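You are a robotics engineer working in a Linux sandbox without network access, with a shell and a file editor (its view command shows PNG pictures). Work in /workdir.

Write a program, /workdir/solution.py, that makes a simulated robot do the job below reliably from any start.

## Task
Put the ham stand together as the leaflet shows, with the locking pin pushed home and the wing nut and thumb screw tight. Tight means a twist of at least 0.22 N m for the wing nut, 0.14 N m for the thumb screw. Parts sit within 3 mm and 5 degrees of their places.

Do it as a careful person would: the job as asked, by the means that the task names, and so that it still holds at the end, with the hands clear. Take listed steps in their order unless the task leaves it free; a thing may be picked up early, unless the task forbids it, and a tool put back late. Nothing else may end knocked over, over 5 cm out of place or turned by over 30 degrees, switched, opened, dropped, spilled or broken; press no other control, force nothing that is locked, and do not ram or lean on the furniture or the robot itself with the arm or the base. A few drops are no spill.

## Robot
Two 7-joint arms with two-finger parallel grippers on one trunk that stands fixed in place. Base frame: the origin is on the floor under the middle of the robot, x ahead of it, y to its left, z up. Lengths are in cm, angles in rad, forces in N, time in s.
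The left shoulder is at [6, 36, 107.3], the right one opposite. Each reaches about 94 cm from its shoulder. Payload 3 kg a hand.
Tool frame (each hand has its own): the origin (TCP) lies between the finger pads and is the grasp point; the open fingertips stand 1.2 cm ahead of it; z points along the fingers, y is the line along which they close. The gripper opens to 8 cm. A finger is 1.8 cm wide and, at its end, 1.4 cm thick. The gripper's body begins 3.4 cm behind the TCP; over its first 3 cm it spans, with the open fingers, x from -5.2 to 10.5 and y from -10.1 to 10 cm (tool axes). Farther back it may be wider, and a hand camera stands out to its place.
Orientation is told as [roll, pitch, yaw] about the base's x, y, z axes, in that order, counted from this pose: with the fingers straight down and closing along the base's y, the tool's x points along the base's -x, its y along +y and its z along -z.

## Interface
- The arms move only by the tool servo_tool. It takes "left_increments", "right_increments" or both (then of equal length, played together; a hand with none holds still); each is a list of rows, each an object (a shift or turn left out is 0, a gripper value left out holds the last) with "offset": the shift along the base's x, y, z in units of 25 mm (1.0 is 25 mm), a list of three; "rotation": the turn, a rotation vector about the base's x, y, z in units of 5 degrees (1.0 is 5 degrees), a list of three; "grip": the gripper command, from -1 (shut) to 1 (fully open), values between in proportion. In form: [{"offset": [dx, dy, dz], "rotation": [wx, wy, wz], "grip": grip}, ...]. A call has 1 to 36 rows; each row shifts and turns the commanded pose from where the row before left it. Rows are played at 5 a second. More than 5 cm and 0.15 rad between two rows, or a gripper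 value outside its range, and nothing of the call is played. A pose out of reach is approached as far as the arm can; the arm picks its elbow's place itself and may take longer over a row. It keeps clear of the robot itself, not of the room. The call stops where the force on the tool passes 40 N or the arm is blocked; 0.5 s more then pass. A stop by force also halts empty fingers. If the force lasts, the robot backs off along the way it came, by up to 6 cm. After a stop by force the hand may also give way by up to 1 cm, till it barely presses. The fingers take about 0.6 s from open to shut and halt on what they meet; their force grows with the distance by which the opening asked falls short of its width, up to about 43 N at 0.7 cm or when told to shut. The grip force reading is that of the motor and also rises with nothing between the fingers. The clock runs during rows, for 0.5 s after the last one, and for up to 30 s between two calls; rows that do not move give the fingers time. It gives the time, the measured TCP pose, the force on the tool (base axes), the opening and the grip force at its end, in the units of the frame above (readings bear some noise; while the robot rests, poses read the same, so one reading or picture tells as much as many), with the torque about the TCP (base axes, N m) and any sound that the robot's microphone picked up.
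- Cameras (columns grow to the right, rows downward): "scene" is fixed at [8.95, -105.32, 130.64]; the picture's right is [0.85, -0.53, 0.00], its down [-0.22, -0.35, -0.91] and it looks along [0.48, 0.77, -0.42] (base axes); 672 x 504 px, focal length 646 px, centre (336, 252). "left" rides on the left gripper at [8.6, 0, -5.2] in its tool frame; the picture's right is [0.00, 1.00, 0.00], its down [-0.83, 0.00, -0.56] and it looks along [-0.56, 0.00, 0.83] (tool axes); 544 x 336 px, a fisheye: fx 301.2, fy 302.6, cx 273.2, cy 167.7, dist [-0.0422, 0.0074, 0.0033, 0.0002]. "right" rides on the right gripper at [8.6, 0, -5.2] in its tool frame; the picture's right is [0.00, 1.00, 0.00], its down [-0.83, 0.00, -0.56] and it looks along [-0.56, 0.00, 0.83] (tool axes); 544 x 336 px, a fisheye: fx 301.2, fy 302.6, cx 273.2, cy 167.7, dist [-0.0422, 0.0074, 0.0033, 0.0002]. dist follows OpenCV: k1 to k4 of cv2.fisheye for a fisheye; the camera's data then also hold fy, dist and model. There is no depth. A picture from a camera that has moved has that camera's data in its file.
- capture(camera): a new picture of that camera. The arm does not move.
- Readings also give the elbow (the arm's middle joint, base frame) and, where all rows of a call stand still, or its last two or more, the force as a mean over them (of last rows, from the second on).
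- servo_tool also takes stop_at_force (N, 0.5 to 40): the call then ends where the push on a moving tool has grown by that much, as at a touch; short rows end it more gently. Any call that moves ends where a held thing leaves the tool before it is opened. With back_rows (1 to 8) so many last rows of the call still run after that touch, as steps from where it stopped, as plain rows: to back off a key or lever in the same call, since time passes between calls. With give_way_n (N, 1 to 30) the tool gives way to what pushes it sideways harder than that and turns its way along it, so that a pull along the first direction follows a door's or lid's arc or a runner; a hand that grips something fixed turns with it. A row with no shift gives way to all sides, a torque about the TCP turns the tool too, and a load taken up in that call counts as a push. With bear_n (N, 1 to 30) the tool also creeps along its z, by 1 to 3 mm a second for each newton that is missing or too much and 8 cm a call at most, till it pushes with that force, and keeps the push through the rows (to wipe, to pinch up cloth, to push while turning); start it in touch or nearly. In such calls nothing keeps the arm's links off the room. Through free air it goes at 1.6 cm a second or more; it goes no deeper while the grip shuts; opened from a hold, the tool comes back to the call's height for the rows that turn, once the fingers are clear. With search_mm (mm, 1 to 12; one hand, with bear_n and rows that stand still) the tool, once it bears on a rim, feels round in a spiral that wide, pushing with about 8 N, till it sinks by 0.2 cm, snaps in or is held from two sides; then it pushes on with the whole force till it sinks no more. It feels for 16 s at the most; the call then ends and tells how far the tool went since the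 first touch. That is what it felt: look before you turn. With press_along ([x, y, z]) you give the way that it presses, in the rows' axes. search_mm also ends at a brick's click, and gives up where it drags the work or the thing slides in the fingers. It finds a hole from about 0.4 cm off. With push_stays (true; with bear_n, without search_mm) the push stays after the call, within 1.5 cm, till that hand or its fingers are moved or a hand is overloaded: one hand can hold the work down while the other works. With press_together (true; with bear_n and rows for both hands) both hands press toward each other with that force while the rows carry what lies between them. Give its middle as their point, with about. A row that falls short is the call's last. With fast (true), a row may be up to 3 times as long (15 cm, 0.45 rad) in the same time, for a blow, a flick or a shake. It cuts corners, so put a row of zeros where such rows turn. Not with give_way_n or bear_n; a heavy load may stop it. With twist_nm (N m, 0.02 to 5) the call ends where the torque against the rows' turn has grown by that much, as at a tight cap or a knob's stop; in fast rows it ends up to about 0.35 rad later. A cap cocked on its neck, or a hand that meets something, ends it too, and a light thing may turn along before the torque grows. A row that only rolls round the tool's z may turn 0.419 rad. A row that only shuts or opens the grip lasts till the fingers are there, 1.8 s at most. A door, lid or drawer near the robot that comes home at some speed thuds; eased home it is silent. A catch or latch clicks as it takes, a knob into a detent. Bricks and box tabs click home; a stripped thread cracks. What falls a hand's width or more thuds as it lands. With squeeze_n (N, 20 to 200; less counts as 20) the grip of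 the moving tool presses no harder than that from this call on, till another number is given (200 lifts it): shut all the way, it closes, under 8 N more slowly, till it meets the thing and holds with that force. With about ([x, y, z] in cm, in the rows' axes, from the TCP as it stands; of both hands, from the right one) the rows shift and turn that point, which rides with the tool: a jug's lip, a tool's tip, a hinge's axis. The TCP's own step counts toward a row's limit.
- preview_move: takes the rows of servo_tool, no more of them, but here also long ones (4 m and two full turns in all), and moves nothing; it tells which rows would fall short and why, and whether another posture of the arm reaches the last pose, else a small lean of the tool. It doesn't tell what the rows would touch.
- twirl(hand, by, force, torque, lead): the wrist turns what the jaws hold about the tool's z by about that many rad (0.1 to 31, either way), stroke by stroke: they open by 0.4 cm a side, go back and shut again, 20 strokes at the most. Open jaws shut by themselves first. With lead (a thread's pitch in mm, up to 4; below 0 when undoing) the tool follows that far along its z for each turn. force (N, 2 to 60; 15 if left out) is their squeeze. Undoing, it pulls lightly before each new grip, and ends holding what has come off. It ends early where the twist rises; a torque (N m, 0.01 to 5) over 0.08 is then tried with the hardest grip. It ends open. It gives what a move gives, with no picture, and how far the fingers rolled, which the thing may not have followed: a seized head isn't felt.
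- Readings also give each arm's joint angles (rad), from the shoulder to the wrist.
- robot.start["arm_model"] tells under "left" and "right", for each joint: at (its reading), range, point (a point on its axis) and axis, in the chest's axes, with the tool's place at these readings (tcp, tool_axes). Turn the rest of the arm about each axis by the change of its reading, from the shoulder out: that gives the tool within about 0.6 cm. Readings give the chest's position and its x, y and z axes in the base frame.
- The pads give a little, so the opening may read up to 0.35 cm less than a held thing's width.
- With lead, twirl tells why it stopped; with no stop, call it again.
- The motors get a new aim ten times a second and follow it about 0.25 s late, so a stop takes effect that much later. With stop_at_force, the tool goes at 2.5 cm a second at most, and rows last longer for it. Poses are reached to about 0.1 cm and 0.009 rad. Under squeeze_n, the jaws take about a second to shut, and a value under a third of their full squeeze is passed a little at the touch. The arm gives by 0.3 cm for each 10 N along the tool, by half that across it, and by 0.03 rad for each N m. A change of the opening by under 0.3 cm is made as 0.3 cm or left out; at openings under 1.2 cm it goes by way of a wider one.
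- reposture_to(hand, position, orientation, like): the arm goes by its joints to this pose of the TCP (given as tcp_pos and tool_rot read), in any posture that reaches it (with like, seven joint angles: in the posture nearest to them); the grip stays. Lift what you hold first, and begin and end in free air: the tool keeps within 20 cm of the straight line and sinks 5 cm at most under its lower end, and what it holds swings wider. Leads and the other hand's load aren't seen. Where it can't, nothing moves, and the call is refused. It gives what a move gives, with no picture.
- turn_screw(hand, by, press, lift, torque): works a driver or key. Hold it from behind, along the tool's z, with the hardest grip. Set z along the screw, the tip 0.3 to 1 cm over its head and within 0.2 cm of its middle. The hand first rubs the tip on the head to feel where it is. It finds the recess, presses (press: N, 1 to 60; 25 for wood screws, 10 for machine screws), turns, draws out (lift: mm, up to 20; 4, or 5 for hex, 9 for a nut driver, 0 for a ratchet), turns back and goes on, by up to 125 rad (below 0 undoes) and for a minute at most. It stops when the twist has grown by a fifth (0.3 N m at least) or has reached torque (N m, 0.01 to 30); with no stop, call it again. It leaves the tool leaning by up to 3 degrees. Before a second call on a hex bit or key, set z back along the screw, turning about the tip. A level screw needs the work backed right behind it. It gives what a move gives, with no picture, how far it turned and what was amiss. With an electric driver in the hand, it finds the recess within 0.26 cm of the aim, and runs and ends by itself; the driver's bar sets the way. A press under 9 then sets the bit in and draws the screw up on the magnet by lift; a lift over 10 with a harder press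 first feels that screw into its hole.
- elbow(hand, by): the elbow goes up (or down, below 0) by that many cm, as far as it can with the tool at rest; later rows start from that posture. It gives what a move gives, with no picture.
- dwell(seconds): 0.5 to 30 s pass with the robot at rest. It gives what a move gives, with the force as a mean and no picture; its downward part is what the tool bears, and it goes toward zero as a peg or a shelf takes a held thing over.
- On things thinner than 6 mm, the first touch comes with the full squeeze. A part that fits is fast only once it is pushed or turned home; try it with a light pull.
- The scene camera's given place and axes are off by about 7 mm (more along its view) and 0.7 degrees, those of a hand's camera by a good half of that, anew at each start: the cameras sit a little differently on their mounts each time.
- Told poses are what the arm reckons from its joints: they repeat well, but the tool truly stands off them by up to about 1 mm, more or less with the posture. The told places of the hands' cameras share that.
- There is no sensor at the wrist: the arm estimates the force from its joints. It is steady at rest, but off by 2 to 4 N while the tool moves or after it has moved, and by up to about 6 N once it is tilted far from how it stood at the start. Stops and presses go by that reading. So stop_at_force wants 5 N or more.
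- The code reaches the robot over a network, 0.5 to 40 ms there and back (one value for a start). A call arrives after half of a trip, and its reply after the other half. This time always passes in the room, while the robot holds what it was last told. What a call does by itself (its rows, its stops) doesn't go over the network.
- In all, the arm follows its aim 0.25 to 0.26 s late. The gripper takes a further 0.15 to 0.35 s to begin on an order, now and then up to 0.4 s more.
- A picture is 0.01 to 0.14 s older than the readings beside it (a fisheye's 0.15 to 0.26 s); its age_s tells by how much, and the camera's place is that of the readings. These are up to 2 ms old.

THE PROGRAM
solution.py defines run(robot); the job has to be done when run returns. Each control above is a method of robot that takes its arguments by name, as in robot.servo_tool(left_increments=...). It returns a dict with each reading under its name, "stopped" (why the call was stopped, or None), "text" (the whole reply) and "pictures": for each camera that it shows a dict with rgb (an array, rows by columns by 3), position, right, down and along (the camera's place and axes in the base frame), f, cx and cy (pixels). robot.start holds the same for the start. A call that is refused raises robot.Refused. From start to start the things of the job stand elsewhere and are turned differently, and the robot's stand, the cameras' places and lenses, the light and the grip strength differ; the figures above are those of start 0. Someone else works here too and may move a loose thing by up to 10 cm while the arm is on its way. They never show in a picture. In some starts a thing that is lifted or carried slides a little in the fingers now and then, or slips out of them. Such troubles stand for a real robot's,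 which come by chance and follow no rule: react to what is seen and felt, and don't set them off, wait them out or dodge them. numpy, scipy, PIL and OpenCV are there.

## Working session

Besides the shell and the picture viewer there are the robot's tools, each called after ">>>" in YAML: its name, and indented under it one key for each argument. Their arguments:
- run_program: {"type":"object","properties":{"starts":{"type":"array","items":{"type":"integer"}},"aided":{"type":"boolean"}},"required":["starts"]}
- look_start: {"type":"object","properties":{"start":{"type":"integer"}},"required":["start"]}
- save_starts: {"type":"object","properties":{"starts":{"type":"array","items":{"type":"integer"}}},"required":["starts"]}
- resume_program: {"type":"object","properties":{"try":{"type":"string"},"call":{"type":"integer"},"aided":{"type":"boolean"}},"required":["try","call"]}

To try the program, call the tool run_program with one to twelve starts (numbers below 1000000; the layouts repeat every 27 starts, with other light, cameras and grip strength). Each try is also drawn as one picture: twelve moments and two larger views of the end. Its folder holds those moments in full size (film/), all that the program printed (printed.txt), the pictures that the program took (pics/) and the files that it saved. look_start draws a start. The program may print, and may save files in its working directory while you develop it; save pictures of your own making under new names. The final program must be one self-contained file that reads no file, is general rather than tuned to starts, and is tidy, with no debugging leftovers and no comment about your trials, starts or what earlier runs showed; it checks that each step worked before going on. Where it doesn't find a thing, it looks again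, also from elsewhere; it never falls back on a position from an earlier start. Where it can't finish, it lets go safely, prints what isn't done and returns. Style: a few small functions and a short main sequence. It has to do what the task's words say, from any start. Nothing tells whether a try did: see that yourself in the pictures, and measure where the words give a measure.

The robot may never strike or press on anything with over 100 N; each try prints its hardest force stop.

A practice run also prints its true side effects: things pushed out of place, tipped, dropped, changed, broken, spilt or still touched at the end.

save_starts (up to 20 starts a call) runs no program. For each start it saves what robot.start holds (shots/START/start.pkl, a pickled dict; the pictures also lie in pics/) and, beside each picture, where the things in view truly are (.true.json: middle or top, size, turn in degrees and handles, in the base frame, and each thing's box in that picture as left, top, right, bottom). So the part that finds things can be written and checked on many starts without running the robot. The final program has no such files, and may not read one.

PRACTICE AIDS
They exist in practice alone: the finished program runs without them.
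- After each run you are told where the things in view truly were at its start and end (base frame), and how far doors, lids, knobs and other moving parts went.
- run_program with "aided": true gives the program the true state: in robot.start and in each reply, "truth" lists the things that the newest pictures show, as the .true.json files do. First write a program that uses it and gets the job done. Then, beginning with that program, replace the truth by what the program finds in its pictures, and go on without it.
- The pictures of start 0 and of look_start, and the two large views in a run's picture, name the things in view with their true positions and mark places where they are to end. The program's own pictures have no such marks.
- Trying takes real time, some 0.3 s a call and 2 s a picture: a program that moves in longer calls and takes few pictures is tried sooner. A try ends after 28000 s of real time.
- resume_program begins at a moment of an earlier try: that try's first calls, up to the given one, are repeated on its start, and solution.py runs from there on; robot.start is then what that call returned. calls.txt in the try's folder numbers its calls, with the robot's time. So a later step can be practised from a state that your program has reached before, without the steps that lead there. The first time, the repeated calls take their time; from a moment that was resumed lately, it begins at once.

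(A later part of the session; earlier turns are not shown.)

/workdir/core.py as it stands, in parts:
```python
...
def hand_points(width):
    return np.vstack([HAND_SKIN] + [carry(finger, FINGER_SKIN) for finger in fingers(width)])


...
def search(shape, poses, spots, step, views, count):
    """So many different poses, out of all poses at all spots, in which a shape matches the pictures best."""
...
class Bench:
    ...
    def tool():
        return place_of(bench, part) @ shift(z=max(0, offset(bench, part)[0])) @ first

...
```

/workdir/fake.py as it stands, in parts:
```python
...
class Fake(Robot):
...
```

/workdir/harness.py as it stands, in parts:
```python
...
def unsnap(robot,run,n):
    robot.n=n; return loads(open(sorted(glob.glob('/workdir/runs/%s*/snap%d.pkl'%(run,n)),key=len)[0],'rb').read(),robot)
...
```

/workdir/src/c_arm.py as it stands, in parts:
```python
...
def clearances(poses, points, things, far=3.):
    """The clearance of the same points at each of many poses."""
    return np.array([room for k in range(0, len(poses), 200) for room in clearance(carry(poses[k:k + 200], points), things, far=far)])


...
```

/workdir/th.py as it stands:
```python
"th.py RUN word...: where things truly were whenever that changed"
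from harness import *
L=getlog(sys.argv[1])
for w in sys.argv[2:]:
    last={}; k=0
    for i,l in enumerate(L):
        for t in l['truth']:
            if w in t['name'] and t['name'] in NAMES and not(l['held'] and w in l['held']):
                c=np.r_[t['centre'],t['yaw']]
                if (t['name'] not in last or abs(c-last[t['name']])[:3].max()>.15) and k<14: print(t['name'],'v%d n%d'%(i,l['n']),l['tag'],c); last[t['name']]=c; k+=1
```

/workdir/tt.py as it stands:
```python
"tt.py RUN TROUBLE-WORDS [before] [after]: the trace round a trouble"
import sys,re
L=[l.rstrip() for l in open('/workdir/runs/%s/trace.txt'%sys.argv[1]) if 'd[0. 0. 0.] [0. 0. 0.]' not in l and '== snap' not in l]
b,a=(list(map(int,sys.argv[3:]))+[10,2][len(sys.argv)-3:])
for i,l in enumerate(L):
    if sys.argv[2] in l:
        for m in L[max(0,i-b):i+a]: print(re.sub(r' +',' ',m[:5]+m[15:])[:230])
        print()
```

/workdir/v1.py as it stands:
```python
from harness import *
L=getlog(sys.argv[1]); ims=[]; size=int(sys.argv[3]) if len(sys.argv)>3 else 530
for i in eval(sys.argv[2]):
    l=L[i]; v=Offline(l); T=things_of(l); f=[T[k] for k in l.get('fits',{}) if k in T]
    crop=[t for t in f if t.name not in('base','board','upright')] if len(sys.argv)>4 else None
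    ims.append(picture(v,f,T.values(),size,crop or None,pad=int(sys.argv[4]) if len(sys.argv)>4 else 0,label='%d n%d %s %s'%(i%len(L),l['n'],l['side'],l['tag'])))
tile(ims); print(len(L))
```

View /tmp/a.png

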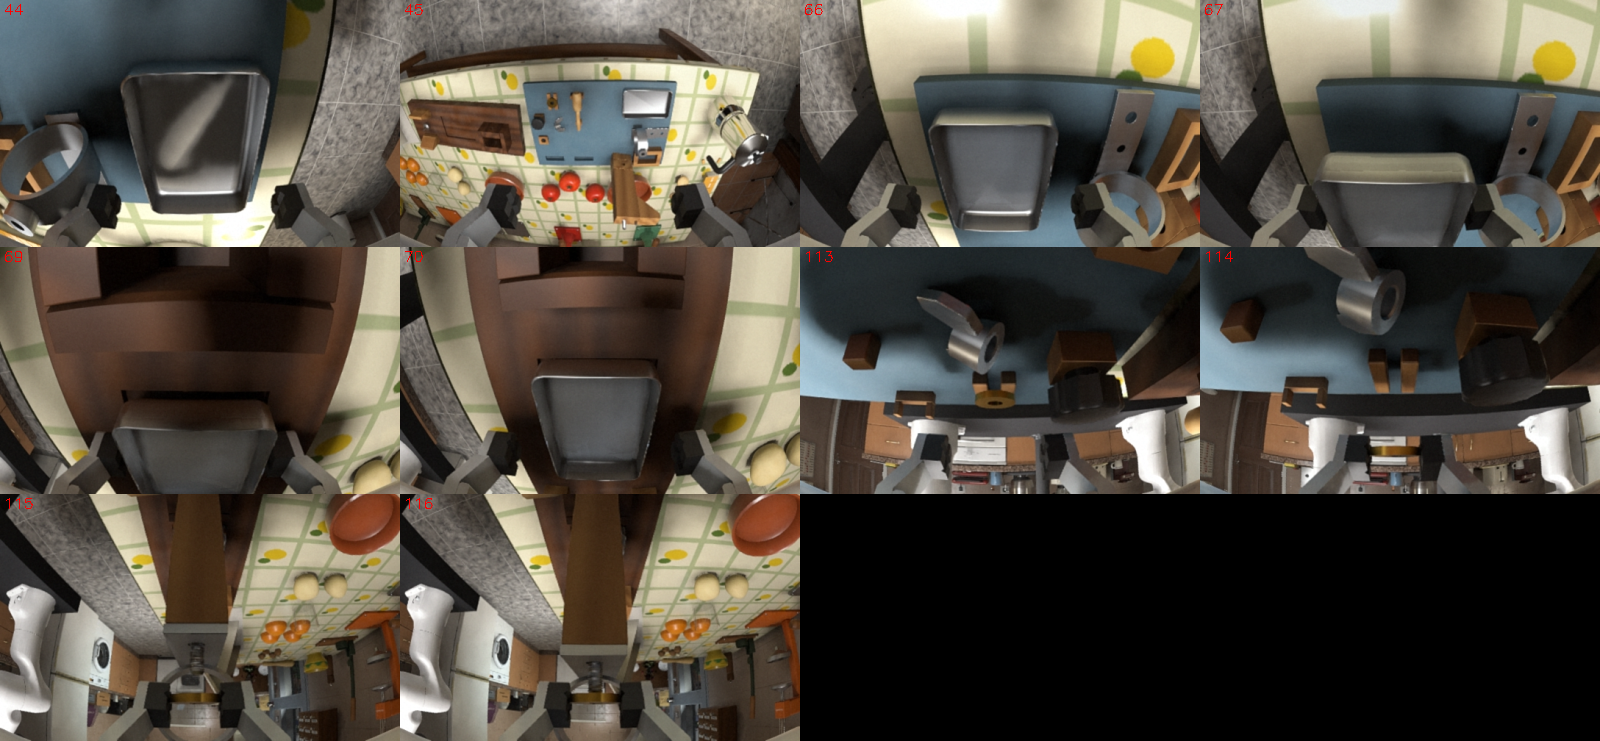

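```bash
cd /workdir && cat > x20.py <<'EOF'
import glob,re,numpy as np
f=lambda s:np.array(list(map(float,s.split())))
for r in sorted(glob.glob('runs/03[3-9]*/trace.txt')):
    prev=None
    for l in open(r):
        m=re.search(r'fit@refit_held v(\d+) (.*?) (\d\.\d\d) d\[(.*?)\] \[(.*?)\] e\[(.*?)\]',l)
        if not m: continue
        v,n,s,d,a,e=m.groups(); d,a,e=f(d),f(a),f(e)
        if prev and prev[0]==v and (np.linalg.norm(d)>.12 or np.linalg.norm(a)>4): print(r[5:-10],'v'+v,n,prev[1],'->',s,'d%.2f a%.0f'%(np.linalg.norm(d),np.linalg.norm(a)),'err %.2f -> %.2f'%(np.linalg.norm(prev[2]),np.linalg.norm(e)))
        if not(prev and prev[0]==v) or d.any(): prev=v,s,e
EOF
python x20.py
```

```text
035_start112 v122 wing nut 0.14 -> 0.50 d0.06 a26 err 0.00 -> 0.10
035_start133 v64 pin 0.32 -> 0.50 d0.16 a1 err 0.10 -> 0.22
035_start133 v92 pin 0.36 -> 0.48 d0.19 a1 err 0.10 -> 0.22
035_start138 v50 upright 0.14 -> 0.65 d1.36 a8 err 1.31 -> 0.62
035_start138 v55 pin 0.41 -> 0.50 d0.25 a1 err 0.00 -> 0.22
035_start138 v69 washer 0.17 -> 0.54 d0.32 a1 err 0.51 -> 0.24
035_start138 v94 wing nut 0.39 -> 0.52 d0.10 a7 err 0.14 -> 0.10
035_start141 v60 upright 0.57 -> 0.64 d0.13 a0 err 0.10 -> 0.14
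035_start141 v75 collar 0.21 -> 0.55 d0.57 a1 err 0.61 -> 0.10
035_start141 v86 wing nut 0.18 -> 0.46 d0.22 a23 err 0.14 -> 0.10
035_start141 v112 wing nut 0.44 -> 0.52 d0.12 a5 err 0.14 -> 0.10
036_start154 v68 upright 0.53 -> 0.63 d0.38 a1 err 0.50 -> 0.14
036_start156 v45 dish 0.33 -> 0.43 d0.30 a2 err 0.10 -> 0.33
039_start217 v58 dish 0.37 -> 0.45 d0.24 a1 err 0.22 -> 0.00
039_start217 v88 wing nut 0.18 -> 0.47 d0.05 a30 err 0.17 -> 0.17
039_start221 v43 dish 0.40 -> 0.49 d0.25 a2 err 0.30 -> 0.00
039_start221 v89 thumb screw 0.43 -> 0.54 d0.32 a6 err 0.32 -> 0.00
039_start225 v186 collar 0.13 -> 0.59 d1.55 a1 err 1.60 -> 0.17
039_start226 v72 pin 0.36 -> 0.54 d0.32 a1 err 0.17 -> 0.20
039_start226 v118 thumb screw 0.31 -> 0.44 d0.33 a6 err 0.32 -> 0.10
039_start227 v38 spike 0.10 -> 0.39 d0.39 a1 err 0.41 -> 0.10
039_start229 v114 washer 0.56 -> 0.71 d0.67 a1 err 0.10 -> 0.72
039_start231 v104 thumb screw 0.42 -> 0.51 d0.32 a5 err 0.33 -> 0.00
039_start236 v64 pin 0.34 -> 0.56 d0.30 a1 err 0.14 -> 0.20
039_start242 v61 pin 0.28 -> 0.57 d0.33 a1 err 0.20 -> 0.10
```

```bash
cd /workdir && python tt.py 039_start225 "dish is not" 11 1; python tt.py 039_start225 "not in sight" 14 1; python tt.py 039_start217 "upright is not" 6 2;  python tt.py 039_start232 "base is not" 7 2; python tt.py 039_start231 "nut is not" 9 2
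```

```text
 625 [625 servo_tool] stopped in row 5 (right hand): force;
 626 bear right 5 [ 0.01 0.04 -0.01] [-0.1 -0.1 0.1] [[-1.0, -0.5, 4.3]] [0.22 0.08 0.25]
 627 [627 servo_tool] the right tool went since the first touch: [-0.12, -0.12, 0.04]
 627 bear right 6 3 [-0.11 -0.1 0.02] [-0.1 0.7 0. ] [[-11.7, -0.9, 3.6]] [0.23 0.23 0.51]
 627 lowered [0. 0. 0.] [0. 0. 0.]
 631 fit@inspect v148 dish 0.53 d[-0.11 -0.1 0.18] [ 1. -0.1 -0.7] e[ 0. -0. 0.]
 631 fit@inspect v148 base 0.78 d[-0.21 0.05 -0.01] [-0. -0.1 -0.3] e[0. 0.2 0. ]
 634 fit@inspect v149 dish 0.50 d[-0.03 -0.04 0.11] [ 1.4 -0.8 0.4] e[-0. -0.1 0.1]
 634 fit@inspect v149 base 0.63 d[-0.01 -0.17 0.01] [ 0. 0. -0.1] e[-0. 0. 0.]
 637 fit@inspect v150 dish 0.52 d[ 0. -0.01 0.01] [ 0.1 -0.4 -0. ] e[-0. -0.1 0.1]
 637 fit@inspect v150 base 0.65 d[-0.01 -0.01 -0.01] [0. 0. 0.] e[-0. 0. -0.]
 637 Trouble: the dish is not in its place

 155 fit@scrutinize v40 first block 0.23 d[-0.23 -0.76 1.34] [4.8 4.4 1.6] e[-8.2 -8.8 8.8]
 155 close first block 0.23 [ 67.7 -36.9 91.2]
 164 fit@scrutinize v43 first block 0.35 d[ 0.13 0.28 -0.2 ] [ 8.7 -2.1 0.7] e[0.1 0.5 0.3]
 164 close first block 0.35 [ 75.7 -29.2 84.4]
 173 fit@scrutinize v46 first block 0.26 d[-0.95 0.07 -0.08] [ 2. 0.5 -1.2] e[-18.2 -5.7 -4.4]
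 173 close first block 0.3 [ 54. -31.8 84.6]
 182 fit@scrutinize v49 first block 0.24 d[ 0.33 -0.27 0.2 ] [ 2.1 10.6 2.4] e[ 19.2 -24.8 -0.6]
 182 close first block 0.23 [ 95.5 -53.3 80.8]
 191 fit@scrutinize v52 first block 0.17 d[ 0.16 0.05 -0.28] [ 5. -0.6 -0.3] e[ 13.5 -19.7 -3.7]
 191 close first block 0.2 [ 93.2 -49.8 85.4]
 200 fit@scrutinize v55 first block 0.20 d[-0.06 0.14 -0.09] [-0.9 4.5 -0.8] e[14.2 -4. -3.6]
 200 close first block 0.17 [ 93.8 -33.8 82. ]
 209 fit@scrutinize v58 first block 0.19 d[ 0.97 -0.67 -0.22] [-3.1 -5.4 -2.7] e[13.9 -4.4 -2.8]
 209 close first block 0.16 [ 91.8 -29.5 85.3]
 209 Trouble: the first block is not in sight

 476 pick wing nut left cost 10.3 w3.94 at [0. 0.95 0.88] z [ 0. -1. 0.] to [ 70. -20. 102.]
 480 fit@check v92 wing nut 0.40 d[0.05 0.02 0.01] [-0. 0.1 -1.3] e[0. 0. 0.]
 486 shut left 3.82 41.0 [-2.0, 1.7, 2.2]
 489 fit@refit_held v93 wing nut 0.48 d[ 0.03 -0.03 -0.01] [ 1.1 -0. 1.4] e[ 0.1 -0.1 -0. ]
 489 held 3.82 tilt 28
 492 fit@refit_held v94 wing nut 0.54 d[-0. -0.01 0.03] [-0.2 -0. 0.6] e[ 0.1 -0. 0.1]
 492 Trouble: the upright is not where it was
 492 at run:1790 work:1781 install:1766 spin_on:1698 offer:1466 hover:1337 align:1328

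 218 INSTALL dish
 218 pick dish right cost 5.4 w7.00 at [-3.25 0. 2.22] z [ 0.26 0. -0.97] to [ 72. -23. 82.]
 222 fit@check v46 dish 0.50 d[0.06 0.02 0.03] [ 0.1 -0.1 0.5] e[-0. -0. -0.]
 232 shut right 6.96 26.2 [0.1, 1.9, 0.9]
 235 fit@refit_held v47 dish 0.52 d[0.01 0.07 0.06] [ 0.1 -0.1 -0.1] e[ 0. 0.1 -0. ]
 235 held 6.96 tilt 15
 238 fit@refit_held v48 dish 0.50 d[-0.02 0.08 0.02] [ 0.6 -0.3 -0.1] e[-0. 0.2 0. ]
 238 Trouble: the base is not where it was
 238 at run:1790 work:1781 install:1766 stand_in:1472 offer:1466 hover:1337 align:1328

 501 twist 2 0.2 3.82 [(-7.0, 103.0)]
 502 stroke 4 of 4 w3.84 [0.9, -0.7, 0.6] 0.53 [(-7.0, 103.0)]
 504 twist 2 0.44 3.84 [(-7.0, 103.0)]
 505 stroke 4 of 4 w3.86 [1.3, -0.2, 1.0] 0.59 [(-7.0, 103.0)]
 507 twist 2 0.52 3.86 [(-7.0, 103.0)]
 508 stroke 4 of 4 w3.87 [0.5, -1.8, 0.5] 0.5 [(-8.0, 103.0)]
 510 twist 2 0.42 3.87 [(-8.0, 103.0)]
 510 wrung False [(-8.0, 103.0)]
 515 fit@inspect v80 wing nut 0.43 d[-0.03 0.21 0.72] [ 1. -0.7 4. ] e[-0.1 0.2 0.8]
 521 Trouble: the wing nut is not in its place
 521 at run:1790 work:1781 install:1766 spin_on:1703 tighten:1691 inspect:1452
```

```bash
cd /workdir && python th.py 039_start232 base | head -8; python tt.py 039_start232 "does not get" 400 0 | sed -n '/INSTALL wing/,$p' | grep -v "fit@\|twist 2" | awk '/stroke/{printf "%s/%s:%s ", $3,$6,$(NF-1) $NF; next}{print}' | cut -c1-1500 | head -30; python tt.py 039_start225 "close first" 0 1 | grep . | tail -4
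```

```text
ham stand base v0 n4 none [ 72.3 -22.9  83.5 -90. ]
ham stand base v46 n222 dish [ 72.7 -21.3  83.5 -88. ]
 495 INSTALL wing nut
 495 pick wing nut right cost 7.1 w3.94 at [ 0. -0.95 0.88] z [ 0. 1. -0.] to [ 72. -7. 102.]
 506 shut right 3.89 25.9 [1.3, 1.4, -0.3]
 509 held 3.89 tilt 27
 522 bear right 5 [ 0.08 -0.05 -0.72] [-0.1 -0.2 -0.2] [[4.1, 3.0, 6.0]] [0.88 0.02 0.07]
 526 inspected [0.96 0.05 0.64]
80/w3.85:[(-33.0,103.8)]  534 [534 servo_tool] stopped in row 6 (right hand): the torque grew by the amount asked; the commanded pose is now the measured one
32/w1.52:[(-59.0,103.8)]  539 inspected [0.85 0.05 0.67]
80/w1.63:[(-139.0,103.7)] 80/w3.89:[(141.0,103.7)] 80/w1.52:[(74.0,103.7)] 80/w1.52:[(28.0,103.7)] 80/w3.85:[(-52.0,103.6)] 80/w1.63:[(-132.0,103.6)] 80/w3.85:[(148.0,103.6)] 80/w1.52:[(73.0,103.6)] 80/w1.52:[(28.0,103.6)] 80/w3.85:[(-51.0,103.5)] 80/w1.63:[(-131.0,103.5)] 80/w3.85:[(149.0,103.5)] 80/w1.52:[(73.0,103.4)] 80/w1.52:[(29.0,103.4)]  573 [573 servo_tool] stopped in row 6 (right hand): the torque grew by the amount asked; the commanded pose is now the measured one
22/w3.85:[(7.0,103.4)]  578 inspected [0.57 0.05 1.37]
80/w1.55:[(-96.0,103.4)] 80/w1.52:[(-151.0,103.4)] 80/w3.81:[(129.0,103.3)] 80/w1.63:[(49.0,103.3)] 80/w3.85:[(-30.0,103.3)]  594 [594 servo_tool] stopped in row 7 (right hand): the torque grew by the amount asked; the commanded pose is now the measured one
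33/w1.52:[(-60.0,103.3)]  599 inspected [0.44 0.08 0.78]
80/w1.59:[(-140.0,103.2)] 80/w3.89:[(140.0,103.2)] 80/w1.59:[(61.0,103.2)] 80/w3.77:[(-19.0,103.1)] 80/w1.52:[(-102.0,103.1)] 80/w1.52:[(-150.0,103.1)] 80/w3.81:[(130.0,103.1)] 80/w1.63:[(49.0,103.0)]  621 [621 servo_tool] stopped in row 8 (right hand): the held thing left the tool; the commanded pose is now the measured one
47/w1.55:[(57.0,103.0)]  623 [623 servo_tool] stopped in row 5 (right hand): the held thing left the tool; the commanded pose is now the measured one
29/w1.52:[(79.0,103.1)]  625 [625 servo_tool] stopped in row 12 (right hand): the torque grew by the amount asked; the commanded pose is now the measured one
73/w1.52:[(41.0,103.0)]  630 inspected [0.15 0.05 0.45]
 636 wring left tilt 20 heading 236 [(41.0, 103.0)]
 640 twist 4 0.1 5.4 [(41.0, 103.0)]
 641 shut left 3.81 26.5 [-0.9, -0.1, 0.3]
3/w3.81:[(37.0,103.0)] 4/w3.81:[(34.0,103.0)] 4/w3.81:[(32.0,103.0)] 4/w3.85:[(31.0,103.0)] 4/w3.85:[(31.0,103.0)] 4/w3.89:[(31.0,103.0)] 4/w3.89:[(30.0,103.0)] 4/w3.85:[(30.0,103.1)]  665 wrung False [(30.0, 103.1)]
 670 inspected [0.17 0.09 1.16]
 675 wring left tilt 10 heading 224 [(31.0, 103.0)]
 679 twist 4 0.06 5.37 [(31.0, 103.0)]
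 680 shut left 3.81 25.8 [0.0, -1.1, -2.7]
3/w3.85:[(30.0,103.0)] 4/w3.85:[(30.0,103.0)] 4/w3.89:[(29.0,103.0)] 4/w3.89:[(29.0,103.0)] 4/w3.85:[(29.0,103.0)] 4/w3.85:[(29.0,103.0)] 4/w3.81:[(29.0,103.0)] 4/w3.77:[(29.0,103.0)]  704 wrung False [(29.0, 103.0)]
 709 inspected [0.17 0.12 1.47]
80/w1.55:[(40.0,103.0)]  718 [718 servo_tool] stopped in row 3 (right hand): the torque grew by the amount asked; the commanded pose is now the measured one
4/w3.89:[(39.0,103.0)]  723 inspected [0.17 0.05 0.48]
 729 wring left tilt 20 heading 236 [(39.0, 103.0)]
 733 twist 4 0.03 5.37 [(39.0, 103.0)]
 253 close first block 0.21 [ 67.7 -36.6 91.3]
 262 close first block 0.4 [ 75.6 -29.5 84.8]
 271 close first block 0.53 [ 75.6 -29.5 84.8]
 370 close first block 0.48 [ 63.9 -38.4 84. ]
```

```bash
cd /workdir && python v1.py 039_start217 "[94]" 400 >/dev/null; cp /tmp/a.png /tmp/b1.png; python v1.py 039_start232 "[48]" 400 > /dev/null; cp /tmp/a.png /tmp/b2.png; python v1.py 039_start225 "[41,42,43]" 400 >/dev/null;  cp /tmp/a.png /tmp/b3.png; python v1.py 039_start231 "[80,81,82]" 400 >/dev/null; python - <<'EOF'
import cv2,numpy as np
a=[cv2.imread('/tmp/%s.png'%n) for n in('b1','b2','b3','a')]
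cv2.imwrite('/tmp/a.png',np.vstack([np.hstack([a[0][:247,:400],a[2][:247,:1200]]),np.hstack([a[1][:247,:400],a[3][:247,:1200]])]))
EOF
```

```text
(no output)
```

View /tmp/a.png

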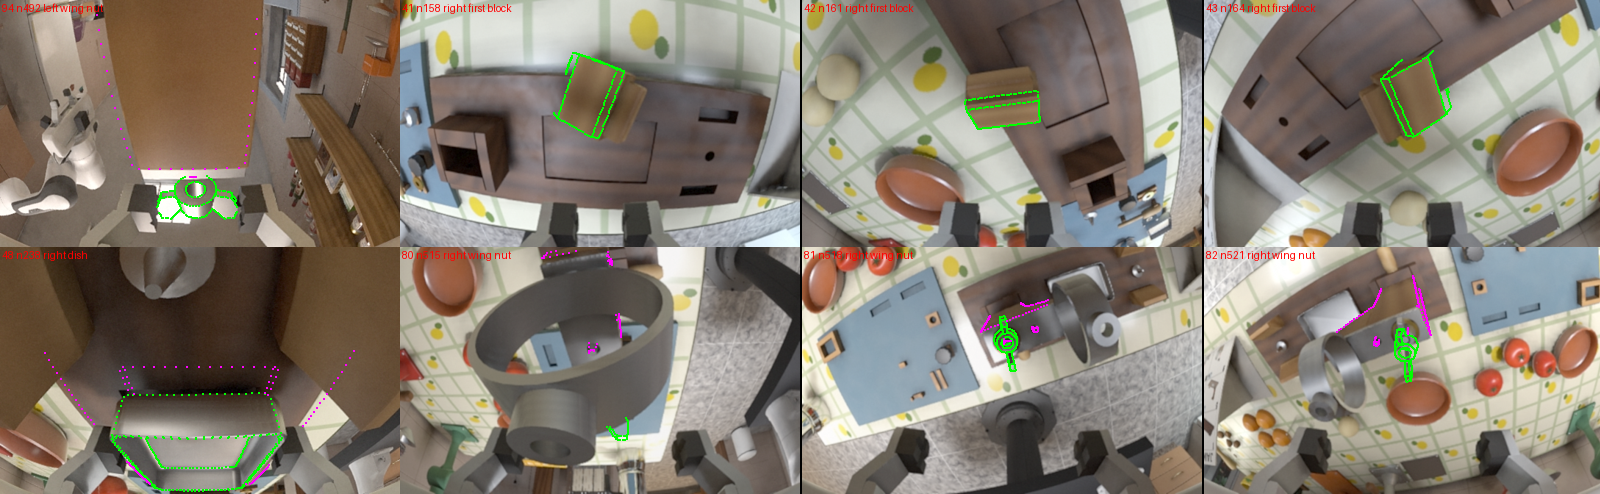

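```bash
cd /workdir && cat > x21.py <<'EOF'
from fake import *
import warnings; warnings.simplefilter('ignore')
for r in sorted(glob.glob('runs/039*')):
    T=open(r+'/trace.txt').read().split('\n'); out=[]
    for l in T:
        if '== snap' in l and l.split()[5] in('first','second','spike','dish','upright','collar','washer','wing'):
            b=unsnap(Fake(0),r[5:],int(l.split()[0]))
            m=min(clearances(a.tool[None],hand_points(8)[len(HAND_SKIN):],list(b.things.values()))[0] for a in b.arms)
            if m<.8: out.append('%s %.2f'%(l.split()[5],m))
    print(r[5:],out)
EOF
python x21.py; cat > x22.py <<'EOF'
import glob,re,sys
for r in sorted(glob.glob('runs/%s*/trace.txt'%sys.argv[1])):
    T=open(r).read(); T=T[T.find('INSTALL wing'):T.find('INSTALL thumb')]
    for w in re.findall(r'wring (\w)\w+ (tilt \d+)(.*?)wrung (\w+) \[\((.*?),',T,re.S):
        tw=[(float(a),float(b)) for a,b in re.findall(r'twist \d (\S+) (\S+)',w[2])]; f=re.search(r'shut \w+ \S+ (\S+)',w[2]).group(1)
        print(r[14:17],w[0],w[1],'F'+f,'w%.1f'%tw[-1][1],' '.join('%.2f'%(a-tw[0][0]) for a,_ in tw[1:]),w[3],re.search(r'\[\((.*?),',w[2]).group(1),w[4])
EOF
python x22.py 039
```

```text
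039_start217 []
039_start221 []
039_start223 []
039_start225 []
039_start226 []
039_start227 []
039_start229 []
039_start231 []
039_start232 []
039_start233 []
039_start236 []
039_start242 []
217 r tilt 10 F40.7 w3.6 0.21 0.17 0.32 0.37 0.50 0.54 True 9.0 -15.0
221 l tilt 10 F43.8 w3.6 0.07 0.04 0.00 0.04 0.07 0.08 0.00 0.07 False -162.0 165.0
221 r tilt 0 F43.8 w1.5 -0.04 -0.02 -0.02 -0.06 -0.06 -0.01 0.02 -0.04 False 165.0 130.0
221 r tilt 1 F43.5 w1.6 0.29 0.28 0.35 0.35 0.41 0.43 0.53 True -12.0 -38.0
223 r tilt 10 F34.7 w1.6 0.44 0.48 True -17.0 -28.0
225 r tilt 10 F23.6 w3.9 0.22 0.36 0.36 0.35 0.36 0.29 0.31 0.25 False 14.0 3.0
225 r tilt 10 F24.5 w3.9 0.31 0.32 0.14 0.14 0.06 0.06 0.12 0.01 False 4.0 1.0
225 r tilt 10 F24.3 w3.9 0.29 0.23 0.16 0.12 0.04 0.02 0.04 -0.01 False -4.0 -5.0
225 r tilt 10 F24.0 w3.8 0.27 0.24 0.24 0.17 0.27 0.20 0.09 0.12 False -5.0 -6.0
225 r tilt 0 F24.2 w2.3 0.67 0.70 True -7.0 -15.0
226 l tilt 10 F31.1 w1.5 -0.10 0.12 0.01 -0.04 -0.12 0.00 0.02 -0.04 False 118.0 76.0
226 l tilt 16 F30.2 w1.4 -0.04 0.06 0.13 0.02 -0.04 0.22 0.10 0.13 False 76.0 0.0
226 l tilt 10 F31.0 w1.6 0.33 0.30 0.51 0.45 True 156.0 138.0
227 r tilt 10 F44.3 w1.6 0.56 0.47 True -24.0 -34.0
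231 r tilt 10 F27.3 w3.9 0.20 0.36 0.30 0.30 0.04 0.28 0.36 0.26 False 3.0 -8.0
231 r tilt 1 F27.3 w3.9 0.38 0.32 0.45 0.54 True -8.0 -10.0
232 l tilt 20 F26.5 w3.9 0.19 0.23 0.11 -0.04 0.11 0.04 0.07 0.14 False 41.0 30.0
232 l tilt 10 F25.8 w3.8 0.14 0.03 0.10 0.14 0.09 0.10 0.04 0.09 False 31.0 29.0
232 l tilt 20 F25.7 w3.9 0.17 0.13 0.21 0.21 0.27 0.21 0.25 0.21 False 39.0 28.0
232 l tilt 10 F25.6 w3.8 0.33 0.35 0.45 0.37 0.39 0.30 0.27 0.25 False 28.0 26.0
232 l tilt 10 F25.1 w3.9 0.42 0.39 0.49 0.32 0.32 0.30 0.30 0.28 False 28.0 21.0
232 l tilt 10 F25.7 w3.9 0.31 0.22 0.22 0.17 0.17 0.12 0.26 0.22 False 21.0 19.0
232 l tilt 10 F26.3 w3.9 0.49 0.23 0.15 0.08 0.27 0.15 0.05 -0.05 False 21.0 16.0
232 l tilt 10 F25.8 w3.9 0.20 0.25 0.27 0.22 0.25 0.17 0.09 0.05 False 17.0 15.0
232 r tilt 10 F25.9 w3.9 0.39 0.42 0.53 0.38 0.28 0.20 0.12 0.07 False 15.0 13.0
232 r tilt 10 F26.1 w3.9 0.34 0.40 0.29 0.38 0.21 0.23 0.43 0.23 False 13.0 11.0
232 r tilt 10 F25.9 w3.9 0.43 0.19 0.19 0.09 0.24 0.23 0.39 0.25 False 12.0 9.0
232 r tilt 10 F26.4 w2.3 1.08 1.38 True 10.0 1.0
233 l tilt 20 F31.9 w1.5 0.00 0.00 -0.05 -0.14 -0.14 -0.01 -0.04 0.04 False -149.0 133.0
233 r tilt 0 F32.2 w1.6 -0.01 0.00 -0.12 -0.02 -0.02 0.07 -0.06 0.06 False 133.0 97.0
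233 l tilt 10 F31.8 w3.6 0.09 0.15 0.22 0.32 0.40 0.49 0.58 True -1.0 -30.0
236 r tilt 10 F25.0 w1.7 0.42 0.54 True -54.0 -64.0
242 r tilt 0 F24.9 w1.6 0.31 0.30 0.39 0.46 0.55 True -9.0 -27.0
```

```bash
cd /workdir; wc -l src/*.py; cat src/h_job.py | head -330
```

```text
  185 src/a_geo.py
  149 src/b_parts.py
  279 src/c_arm.py
  212 src/d_see.py
  110 src/e_plan.py
  302 src/f_bench.py
  188 src/g_steps.py
  375 src/h_job.py
 1800 total


# ---------------------------------------------------------------- the steps

PITCH, THREAD = .125, .8                            # how far the threads lead in a turn, and the screw's in all
BINDING, NUT_TWIST, SCREW_TWIST = .36, .42, .3      # N m
ASTRIDE, WRING = 5.4, 32                            # the opening round the wing nut, and the degrees of a last stroke
# Degrees by which the jaws lag behind the nut's wings, their width then and a cost: behind the wings, on their tips, on the hub.
PURCHASES = [(55, 1.5, 0), (42, 1.5, 0), (23, 3.7, 1), (16, 3.8, 2), (8, 3.9, 12), (80, 1.5, 25), (105, 1.5, 30)]
KEY = shift(-13.5, 0, 6.75)
FAR, NEAR = 76.5, -9.
STUD = [Grasp(shift(-.6, 0, 21.35 + abs(tilt) / 110) @ turn(Z, yaw) @ turn(Y, tilt) @ DOWN, .62, 3.5, abs(tilt) / 10)
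        for yaw in range(0, 360, 30) for tilt in (-15, 0, 15)]
LEANS = [turn(Z, yaw) @ turn(Y, tilt) @ turn(Z, roll) @ DOWN for yaw in range(45, 121, 15) for tilt in (30, 45, 60) for roll in (0, 180)]
PROPS = np.array([shift(-13.5, 3.2 - carry(lean, box(-.9, .9, -1.4, 1.4, 0, 1.25))[:, 1].min(), 6) @ lean for lean in LEANS])


def inspect(bench, arm, part, out=0., pushed=.08):
    """Checks by eye that a part is seated on its receiver, which may have been pushed so far; in doubt, from more sides."""
    views, receiver, nut = [View(arm)], bench.things[LEAFLET[part.name][1]], part.shape is NUT
    loose = spread((.12, .12, .2), (1, 1, 6)) if nut else spread(.15, np.degrees(.1 / part.shape.radius))
    while True:
        if nut:
            part.pose = max([(bench.measure({part: loose}, views)[0], part.pose) for part.pose in part.pose @ turns(24)[:12]], key=first_of)[1]
        score, _ = bench.measure({part: loose, receiver: on_top(pushed, 4 * pushed)}, views)
        if score > (SURE + .04 - .04 * len(views) if nut else SEEN) and seated(bench, part, out):
            return
        if len(views) == 3:
            raise Trouble('the %s is not in its place' % part.name)
        views.append(bench.look(arm, part.middle, 14 + part.shape.radius, views))


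def target_of(bench, part):
    """The stop at which a part is let go: its place, but the washer falls the last bit down its stud."""
    kind, goal = part.shape, place_of(bench, part)
    return Stop(goal @ shift(z=.35 * (kind is WASHER)), goal[:3, 2] * (kind.stroke + 1.2), 0, 2 * ROUND if kind is NUT else None, True)


def offer(bench, part, hands=None):
    """Brings a part before its place; tells the arm and the place."""
    target = target_of(bench, part)
    arm = fetch(bench, part, target, hands or bench.arms)
    return arm, hover(bench, arm, target, bench.things[LEAFLET[part.name][1]], part.shape.stroke)


def stand_in(bench, part):
    """Stands a part in or on the part that takes it."""
    if not seated(bench, part):
        arm, goal = offer(bench, part)
        lower(arm, goal, part.shape.stroke)
        part.pose = goal @ shift(z=(inv(goal) @ place_of(bench, part))[2, 3])
        withdraw(bench, arm, part)
        inspect(bench, arm, part)


def base_path(bench):
    """Poses by which the base slides to the table's near edge if it stands far off, or with its socket by the leaflet."""
    base = bench.things['base'].pose
    board = flat(bench.first[0], base[2, 3])
    backward = base[:3, 0] @ board[:3, 0] < 0
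    goal = board @ shift(38.4 if backward else 40, NEAR) @ turn(Z, 180 * backward)
    far, step = np.linalg.norm((base @ KEY)[:2, 3] - bench.arms[1].chain.points[0, :2]) > FAR, gap(base, goal)
    if 'upright' in bench.done or bench.slides > 1 or not (far or backward) or apart(base @ KEY, goal @ KEY)[0] < 1.3:
        return []
    return [nudge(base, k * step) for k in np.linspace(0, 1, int(np.linalg.norm(step * (1, 1, 0, 0, 0, 20)) / .7) + 2)]


def slide_base(bench, path):
    """Slides the base along a path with the right fingers as a key in its socket; the left camera sees how it follows."""
    base, (watcher, arm) = bench.things['base'], bench.arms
    swept = [Thing('base', BASE, at) for at in path[1:]]
    for part in [bench.things[name] for name in bench.to_do()]:
        if clearance(carry(part.pose, part.shape.skin)[None], swept)[0] < .5 and clearance(carry(part.pose, part.shape.skin)[None], [base])[0] > .3:
            move_aside(bench, part, lambda ghost: clearance(carry(ghost.pose, ghost.shape.skin)[None], swept)[0] > 2)
    hold = key = min((KEY @ turn(Z, yaw) @ DOWN for yaw in (90, -90)), key=lambda key: arm.chain.solve(path @ key)[1].max())
    bench.park(arm)
    bench.travel(watcher, bench.first[0] @ shift(-2, -14, 34) @ DOWN)
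    arm.grip(2)
    bench.travel(arm, shift(z=4) @ base.pose @ key)
    bench.check(arm, base, on_top())
    arm.move(shift(z=2) @ base.pose @ key, step=.5)
    try:
        if arm.move(base.pose @ key, step=.3, stop_at_force=8):
            raise Trouble('the fingers do not go into the socket')
        for piece in np.array_split(np.array(path[1:] + path[-1:] * 8), len(path) // 8 + 2):
            stopped = arm.follow(between([arm.tool, *piece @ hold], .7))
            views, found = [View(watcher)], []
            for lag in range(-20, 21, 8):
                base.pose = flat(arm.tool @ inv(KEY @ turn(Z, lag) @ inv(KEY) @ key), base.pose[2, 3])
                found.append((bench.measure({base: on_top(.7, 3)}, views)[0], base.pose))
            score, base.pose = max(found, key=first_of)
            if stopped or score < SEEN:
                raise Trouble('the base does not slide')
            hold = flat(inv(base.pose) @ arm.tool @ DOWN, KEY[2, 3]) @ DOWN
        arm.move(base.pose @ key, step=.3)
        bench.slides += 1
    finally:
        arm.move(shift(z=4) @ arm.tool, step=.7)


def cornered(bench, part):
    """Whether a small part lies so close before the board that the jaws can hardly take it, and the board can still give way."""
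    board = bench.things['board'].pose
    x, y, _ = carry(inv(board), part.middle)
    if part.shape.radius > 3 or abs(x) > 21 or y > -12.5 or (inv(bench.first[0]) @ board)[1, 3] > 1:
        return False
    level(part)
    return all(visit(arm, part.shape, Stop(part.pose, LIFT), part.shape.grasps, bench.obstacles(None, part))[0].min() > 7 for arm in bench.arms)


def shove_board(bench):
    """Pushes the board back a little with both open fingers on its front edge."""
    board = bench.things['board'].pose
    tools = np.array([board @ shift(x, -14, 1.65) @ turn(Z, yaw) @ DOWN for x in range(-4, 4) for yaw in (90, -90)])
    costs = [tool_costs(arm, tools, 8 - SLACK, LIFT, bench.obstacles()) + abs(carry(inv(board), tools[:, :3, 3])[:, 0] + 1) for arm in bench.arms]
    side, best = np.unravel_index(np.argmin(costs), np.shape(costs))
    arm, tool = bench.arms[side], tools[best]
    bench.park(bench.other(arm))
    arm.grip(8)
    bench.travel(arm, shift(*LIFT) @ tool)
    if not arm.move(tool, step=.5, stop_at_force=8):
        arm.move(shift(*2.8 * board[:3, 1]) @ tool, step=.1, stop_at_force=20)
    arm.move(shift(*LIFT - .3 * board[:3, 1]) @ arm.tool, step=.7)


def push_home(bench, arm, pin):
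    """Pushes the held pin along its hole, ever harder; where it meets the rim, it tries again a little aside."""
    base, place = bench.things['base'], like_place(bench, pin)
    for most, aside in itertools.product((19, 24), (Z / 4, X / 4, -X / 4, -Z / 4, 0 * Z)):
        for force in (10, 15, 19, 24, 28):
            left = [np.inf, offset(bench, pin)[0]]
            while -.6 < left[-1] < left[-2] - .25 and (force <= most or left[-1] < 4.2):
                arm.bear(-place_of(bench, pin)[:3, 2], force, rows=6)
                left.append(offset(bench, pin)[0])
            if left[-1] < (.4 if len(left) > 3 else .05):
                return
        if offset(bench, pin)[0] < 4.2:
            return
        arm.settle(base.pose @ shift(*aside) @ place @ shift(z=PIN.stroke + .6) @ inv(arm.hold))
    arm.move(base.pose @ place @ shift(z=PIN.stroke + 1.5) @ inv(arm.hold), step=.3)
    raise Trouble('the pin does not go in')


def brace(bench, arm, keep_out):
    """Holds the stand against the pin's push: down by the upright's stud, or else with shut fingers behind the socket.

    Tells whether the hand presses down.
    """
    upright, things = bench.things['upright'], bench.obstacles(arm) + [keep_out]
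    costs, _ = visit(arm, UPRIGHT, Stop(upright.pose, LIFT), STUD, things)
    if costs.min() < 30:
        seize(bench, arm, upright, STUD[costs.argmin()])
        arm.bear(-Z, 20, rows=10, push_stays=True)
        return True
    tools = bench.things['base'].pose @ PROPS
    costs = tool_costs(arm, shift(*.3 * upright.pose[:3, 1]) @ tools, -SLACK, LIFT / 2, things)
    if np.isinf(costs.min()):
        raise Trouble('the %s hand has no room to hold the stand' % arm.side)
    arm.grip(0)
    bench.travel(arm, tools[costs.argmin()] @ shift(z=-BACK))
    arm.move(tools[costs.argmin()], step=.3, stop_at_force=7)
    return False


def lock(bench, pin):
    """Pushes the pin home with the hand on the socket's side while the other one holds the stand down."""
    if seated(bench, pin):
        return
    arm, helper = bench.arms[::1 if bench.things['base'].pose[1, 0] < 0 else -1]
    if seated(bench, pin, PIN.stroke - 1):
        level(pin)
        leg = plan([arm], PIN, Stop(pin.pose, Z / 10), Stop(place_of(bench, pin), Z / 10), [], bench.obstacles(None, pin), [arm])
        if not leg.arm:
            raise Trouble('there is no way to grasp the pin')
        take(bench, leg, pin)
    else:
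        _, goal = offer(bench, pin, [arm])
        arm.move(goal @ shift(z=PIN.stroke - .3) @ inv(arm.hold), step=.2, stop_at_force=6)
    pressing = brace(bench, helper, arm.body(bench.things['base'].pose @ like_place(bench, pin) @ inv(arm.hold)))
    push_home(bench, arm, pin)
    withdraw(bench, arm, pin)
    if pressing:
        helper.bear(-Z, 2, rows=4)
    withdraw(bench, helper, bench.things['upright'])
    inspect(bench, helper, pin, pushed=.25)


def leave_on_thread(bench, arm, part, out):
    """Lets the held part go only if it bears on its thread, no farther out than so much."""
    arm.bear(-Z, 5, rows=10)
    if offset(bench, part)[0] > out + .1:
        arm.bear(-Z, 6, rows=2, search_mm=3)
    if not .3 < offset(bench, part)[0] < out + .4:
        arm.move(shift(z=part.shape.stroke + 1 - offset(bench, part)[0]) @ arm.tool, step=.4)
        raise Trouble('the %s does not meet its thread' % part.name)
    withdraw(bench, arm, part)
    inspect(bench, arm, part, out)


def turning_room(bench, part, reach, leans, counts):
    """The arm that can best turn a part from above, its tool's pose on the seat as a stroke begins, and the stroke in degrees."""
    options = []
    for arm, lean in itertools.product(bench.arms, leans):
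        tools = np.array([shift(z=reach) @ turn(Z, -yaw) @ turn(Y, lean) @ DOWN for yaw in range(0, 360, 10)])
        costs = tool_costs(arm, place_of(bench, part) @ tools, part.shape.grasps[0].width + .7, Z * part.shape.stroke, bench.obstacles(None, part))
        for first, count in itertools.product(range(len(tools)), counts):
            options.append((np.roll(costs, -first)[:count + 1].max() + 25 / count + abs(lean) / 4, arm, tools[first], 10 * count))
    cost, *best = min(options, key=first_of)
    if np.isinf(cost):
        raise Trouble('no hand has room to turn the ' + part.name)
    return best


def straddle(bench, arm, part, first, width):
    """Brings the open jaws round a part that stands on its thread."""
    def tool():
        return place_of(bench, part) @ shift(z=max(0, offset(bench, part)[0])) @ first

    receiver = bench.things[LEAFLET[part.name][1]]
    bench.park(bench.other(arm))
    arm.grip(width)
    bench.travel(arm, tool() @ shift(z=-3))
    bench.check(arm, receiver, in_place(receiver))
    bench.approach(arm, tool(), step=.7)
    return tool


def wring(arm, torque):
    """Shuts the jaws and turns on in small steps; tells whether the twist has got up to a torque."""
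    idle, twists = arm.twist(4), [0]
    arm.grip(0, squeeze_n=200)
    while arm.width > 1 and len(twists) * 4 <= WRING and min(twists[-2:]) < torque and not arm.roll(4):
        twists.append(arm.twist(2) - idle)
    return min(twists[-2:]) >= torque


def run_down(bench, nut):
    """Turns the wing nut down its stud, stroke by stroke, till it binds or should have."""
    arm, first, arc = turning_room(bench, nut, 1.7, (0, 10, -10), (6, 8, 10))
    tool, left, stopped = straddle(bench, arm, nut, first, ASTRIDE), offset(bench, nut)[0], ''
    while left > -.2 and (not stopped or 'left the tool' in stopped):
        stopped = arm.roll(arc, [jaws(0)], squeeze_n=34, twist_nm=BINDING)
        turned = heading(tool() @ inv(arm.tool))
        left -= PITCH * max(turned, 20) / 360
        nut.pose = place_of(bench, nut) @ shift(z=max(left, 0))
        arm.roll(-turned, [jaws(ASTRIDE)], [row_for(nudge(arm.tool, np.r_[0 * Z, np.radians(turned) * Z]), tool())])
    withdraw(bench, arm, nut)
    inspect(bench, arm, nut, NUT.stroke - .2)


def tighten(bench, nut):
    """Takes the wing nut where the jaws have the best purchase on it, leaning away from the collar if need be, and wrings it."""
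    place, things = place_of(bench, nut), bench.obstacles(None, nut)
    spin, options = heading(inv(place) @ nut.pose), []
    for arm, (lag, width, cost) in itertools.product(bench.arms, PURCHASES):
        tools = np.array([shift(z=1) @ turn(Z, spin + side + lag) @ turn(Y, lean) @ turn(X, cant) @ DOWN @ shift(z=-.7)
                          for side in (90, -90) for lean in range(-30, 31, 10) for cant in (-12, 0, 12)])
        costs = np.max([tool_costs(arm, place @ turn(Z, -yaw) @ tools, wide - SLACK, Z / 10, things)
                        for yaw, wide in ((0, ASTRIDE), (0, width), (WRING, width), (WRING, ASTRIDE))], 0)
        options += zip(costs + cost + 6 * np.arccos(-tools[:, 2, 2].clip(-1, 1)), itertools.repeat(arm), tools)
    cost, arm, first = min(options, key=first_of)
    if np.isinf(cost):
        raise Trouble('no hand has room to tighten the wing nut')
    straddle(bench, arm, nut, first, ASTRIDE)
    tight = wring(arm, NUT_TWIST)
    arm.grip(ASTRIDE)
    withdraw(bench, arm, nut)
    inspect(bench, arm, nut, .15 if tight else NUT.stroke - .2)
    return tight


def spin_on(bench, nut):
    """Sets the wing nut on the stud and turns it down till it is tight."""
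    if not seated(bench, nut, NUT.stroke - .2):
        arm, goal = offer(bench, nut)
        arm.settle(goal @ shift(z=NUT.stroke + .2) @ inv(arm.hold))
        leave_on_thread(bench, arm, nut, NUT.stroke - .2)
    for _ in range(5):
        run_down(bench, nut)
        if seated(bench, nut, .15) and (tighten(bench, nut) or tighten(bench, nut)):
            return
    raise Trouble('the wing nut does not get tight')


def drive_in(bench, screw):
    """Stands the thumb screw in the collar's boss and turns it down till it is tight."""
    def twirl():
        stopped = arm.note(arm.robot.twirl(hand=arm.side, by=31, force=20, torque=SCREW_TWIST, lead=10 * PITCH))['stopped']
        arm.roll(min(0, arm.wrist_room()[1] - WRING - 10))
        return stopped

    if not seated(bench, screw, THREAD + .3):
        arm, goal = offer(bench, screw)
        lower(arm, goal @ shift(z=THREAD), SCREW.stroke - THREAD)
        leave_on_thread(bench, arm, screw, THREAD + .3)
    arm, first, _ = turning_room(bench, screw, 3.6, (0,), (20,))
    straddle(bench, arm, screw, first @ turn(Z, 100), 4.2)
    if not any(twirl() and wring(arm, SCREW_TWIST) for _ in range(8)):
        raise Trouble('the thumb screw does not get tight')
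    screw.pose = place_of(bench, screw)
    withdraw(bench, arm, screw)
    inspect(bench, arm, screw)


STEPS = {PIN: lock, NUT: spin_on, SCREW: drive_in}


# ---------------------------------------------------------------- the job

ATTEMPTS = 7


def shed(bench, arm):
    """Puts what a hand holds back where it was, or else down at a free stop, or else just down."""
    part, grasp = arm.held, arm.leg.grasp._replace(tool=inv(arm.hold))
    arm.leg = arm.leg._replace(grasp=grasp)
    stops = (stop for stop in [arm.leg.source] + stops_for(bench, part)
             if visit(arm, part.shape, stop, [grasp], bench.obstacles(arm))[0][0] < np.inf)
    for stop in itertools.islice(stops, 3):
        with contextlib.suppress(Trouble):
            put_down(bench, arm, stop)
        if not arm.held:
            return
    with contextlib.suppress(NoWay):
        bench.travel(arm, shift(*LIFT) @ arm.leg.source.pose @ inv(arm.hold))
    arm.move(shift(z=TABLE - carry(part.pose, part.shape.corners)[:, 2].min()) @ arm.tool, step=.3, stop_at_force=6)


def let_go(bench):
    """After trouble: frees the hands and draws them back."""
```

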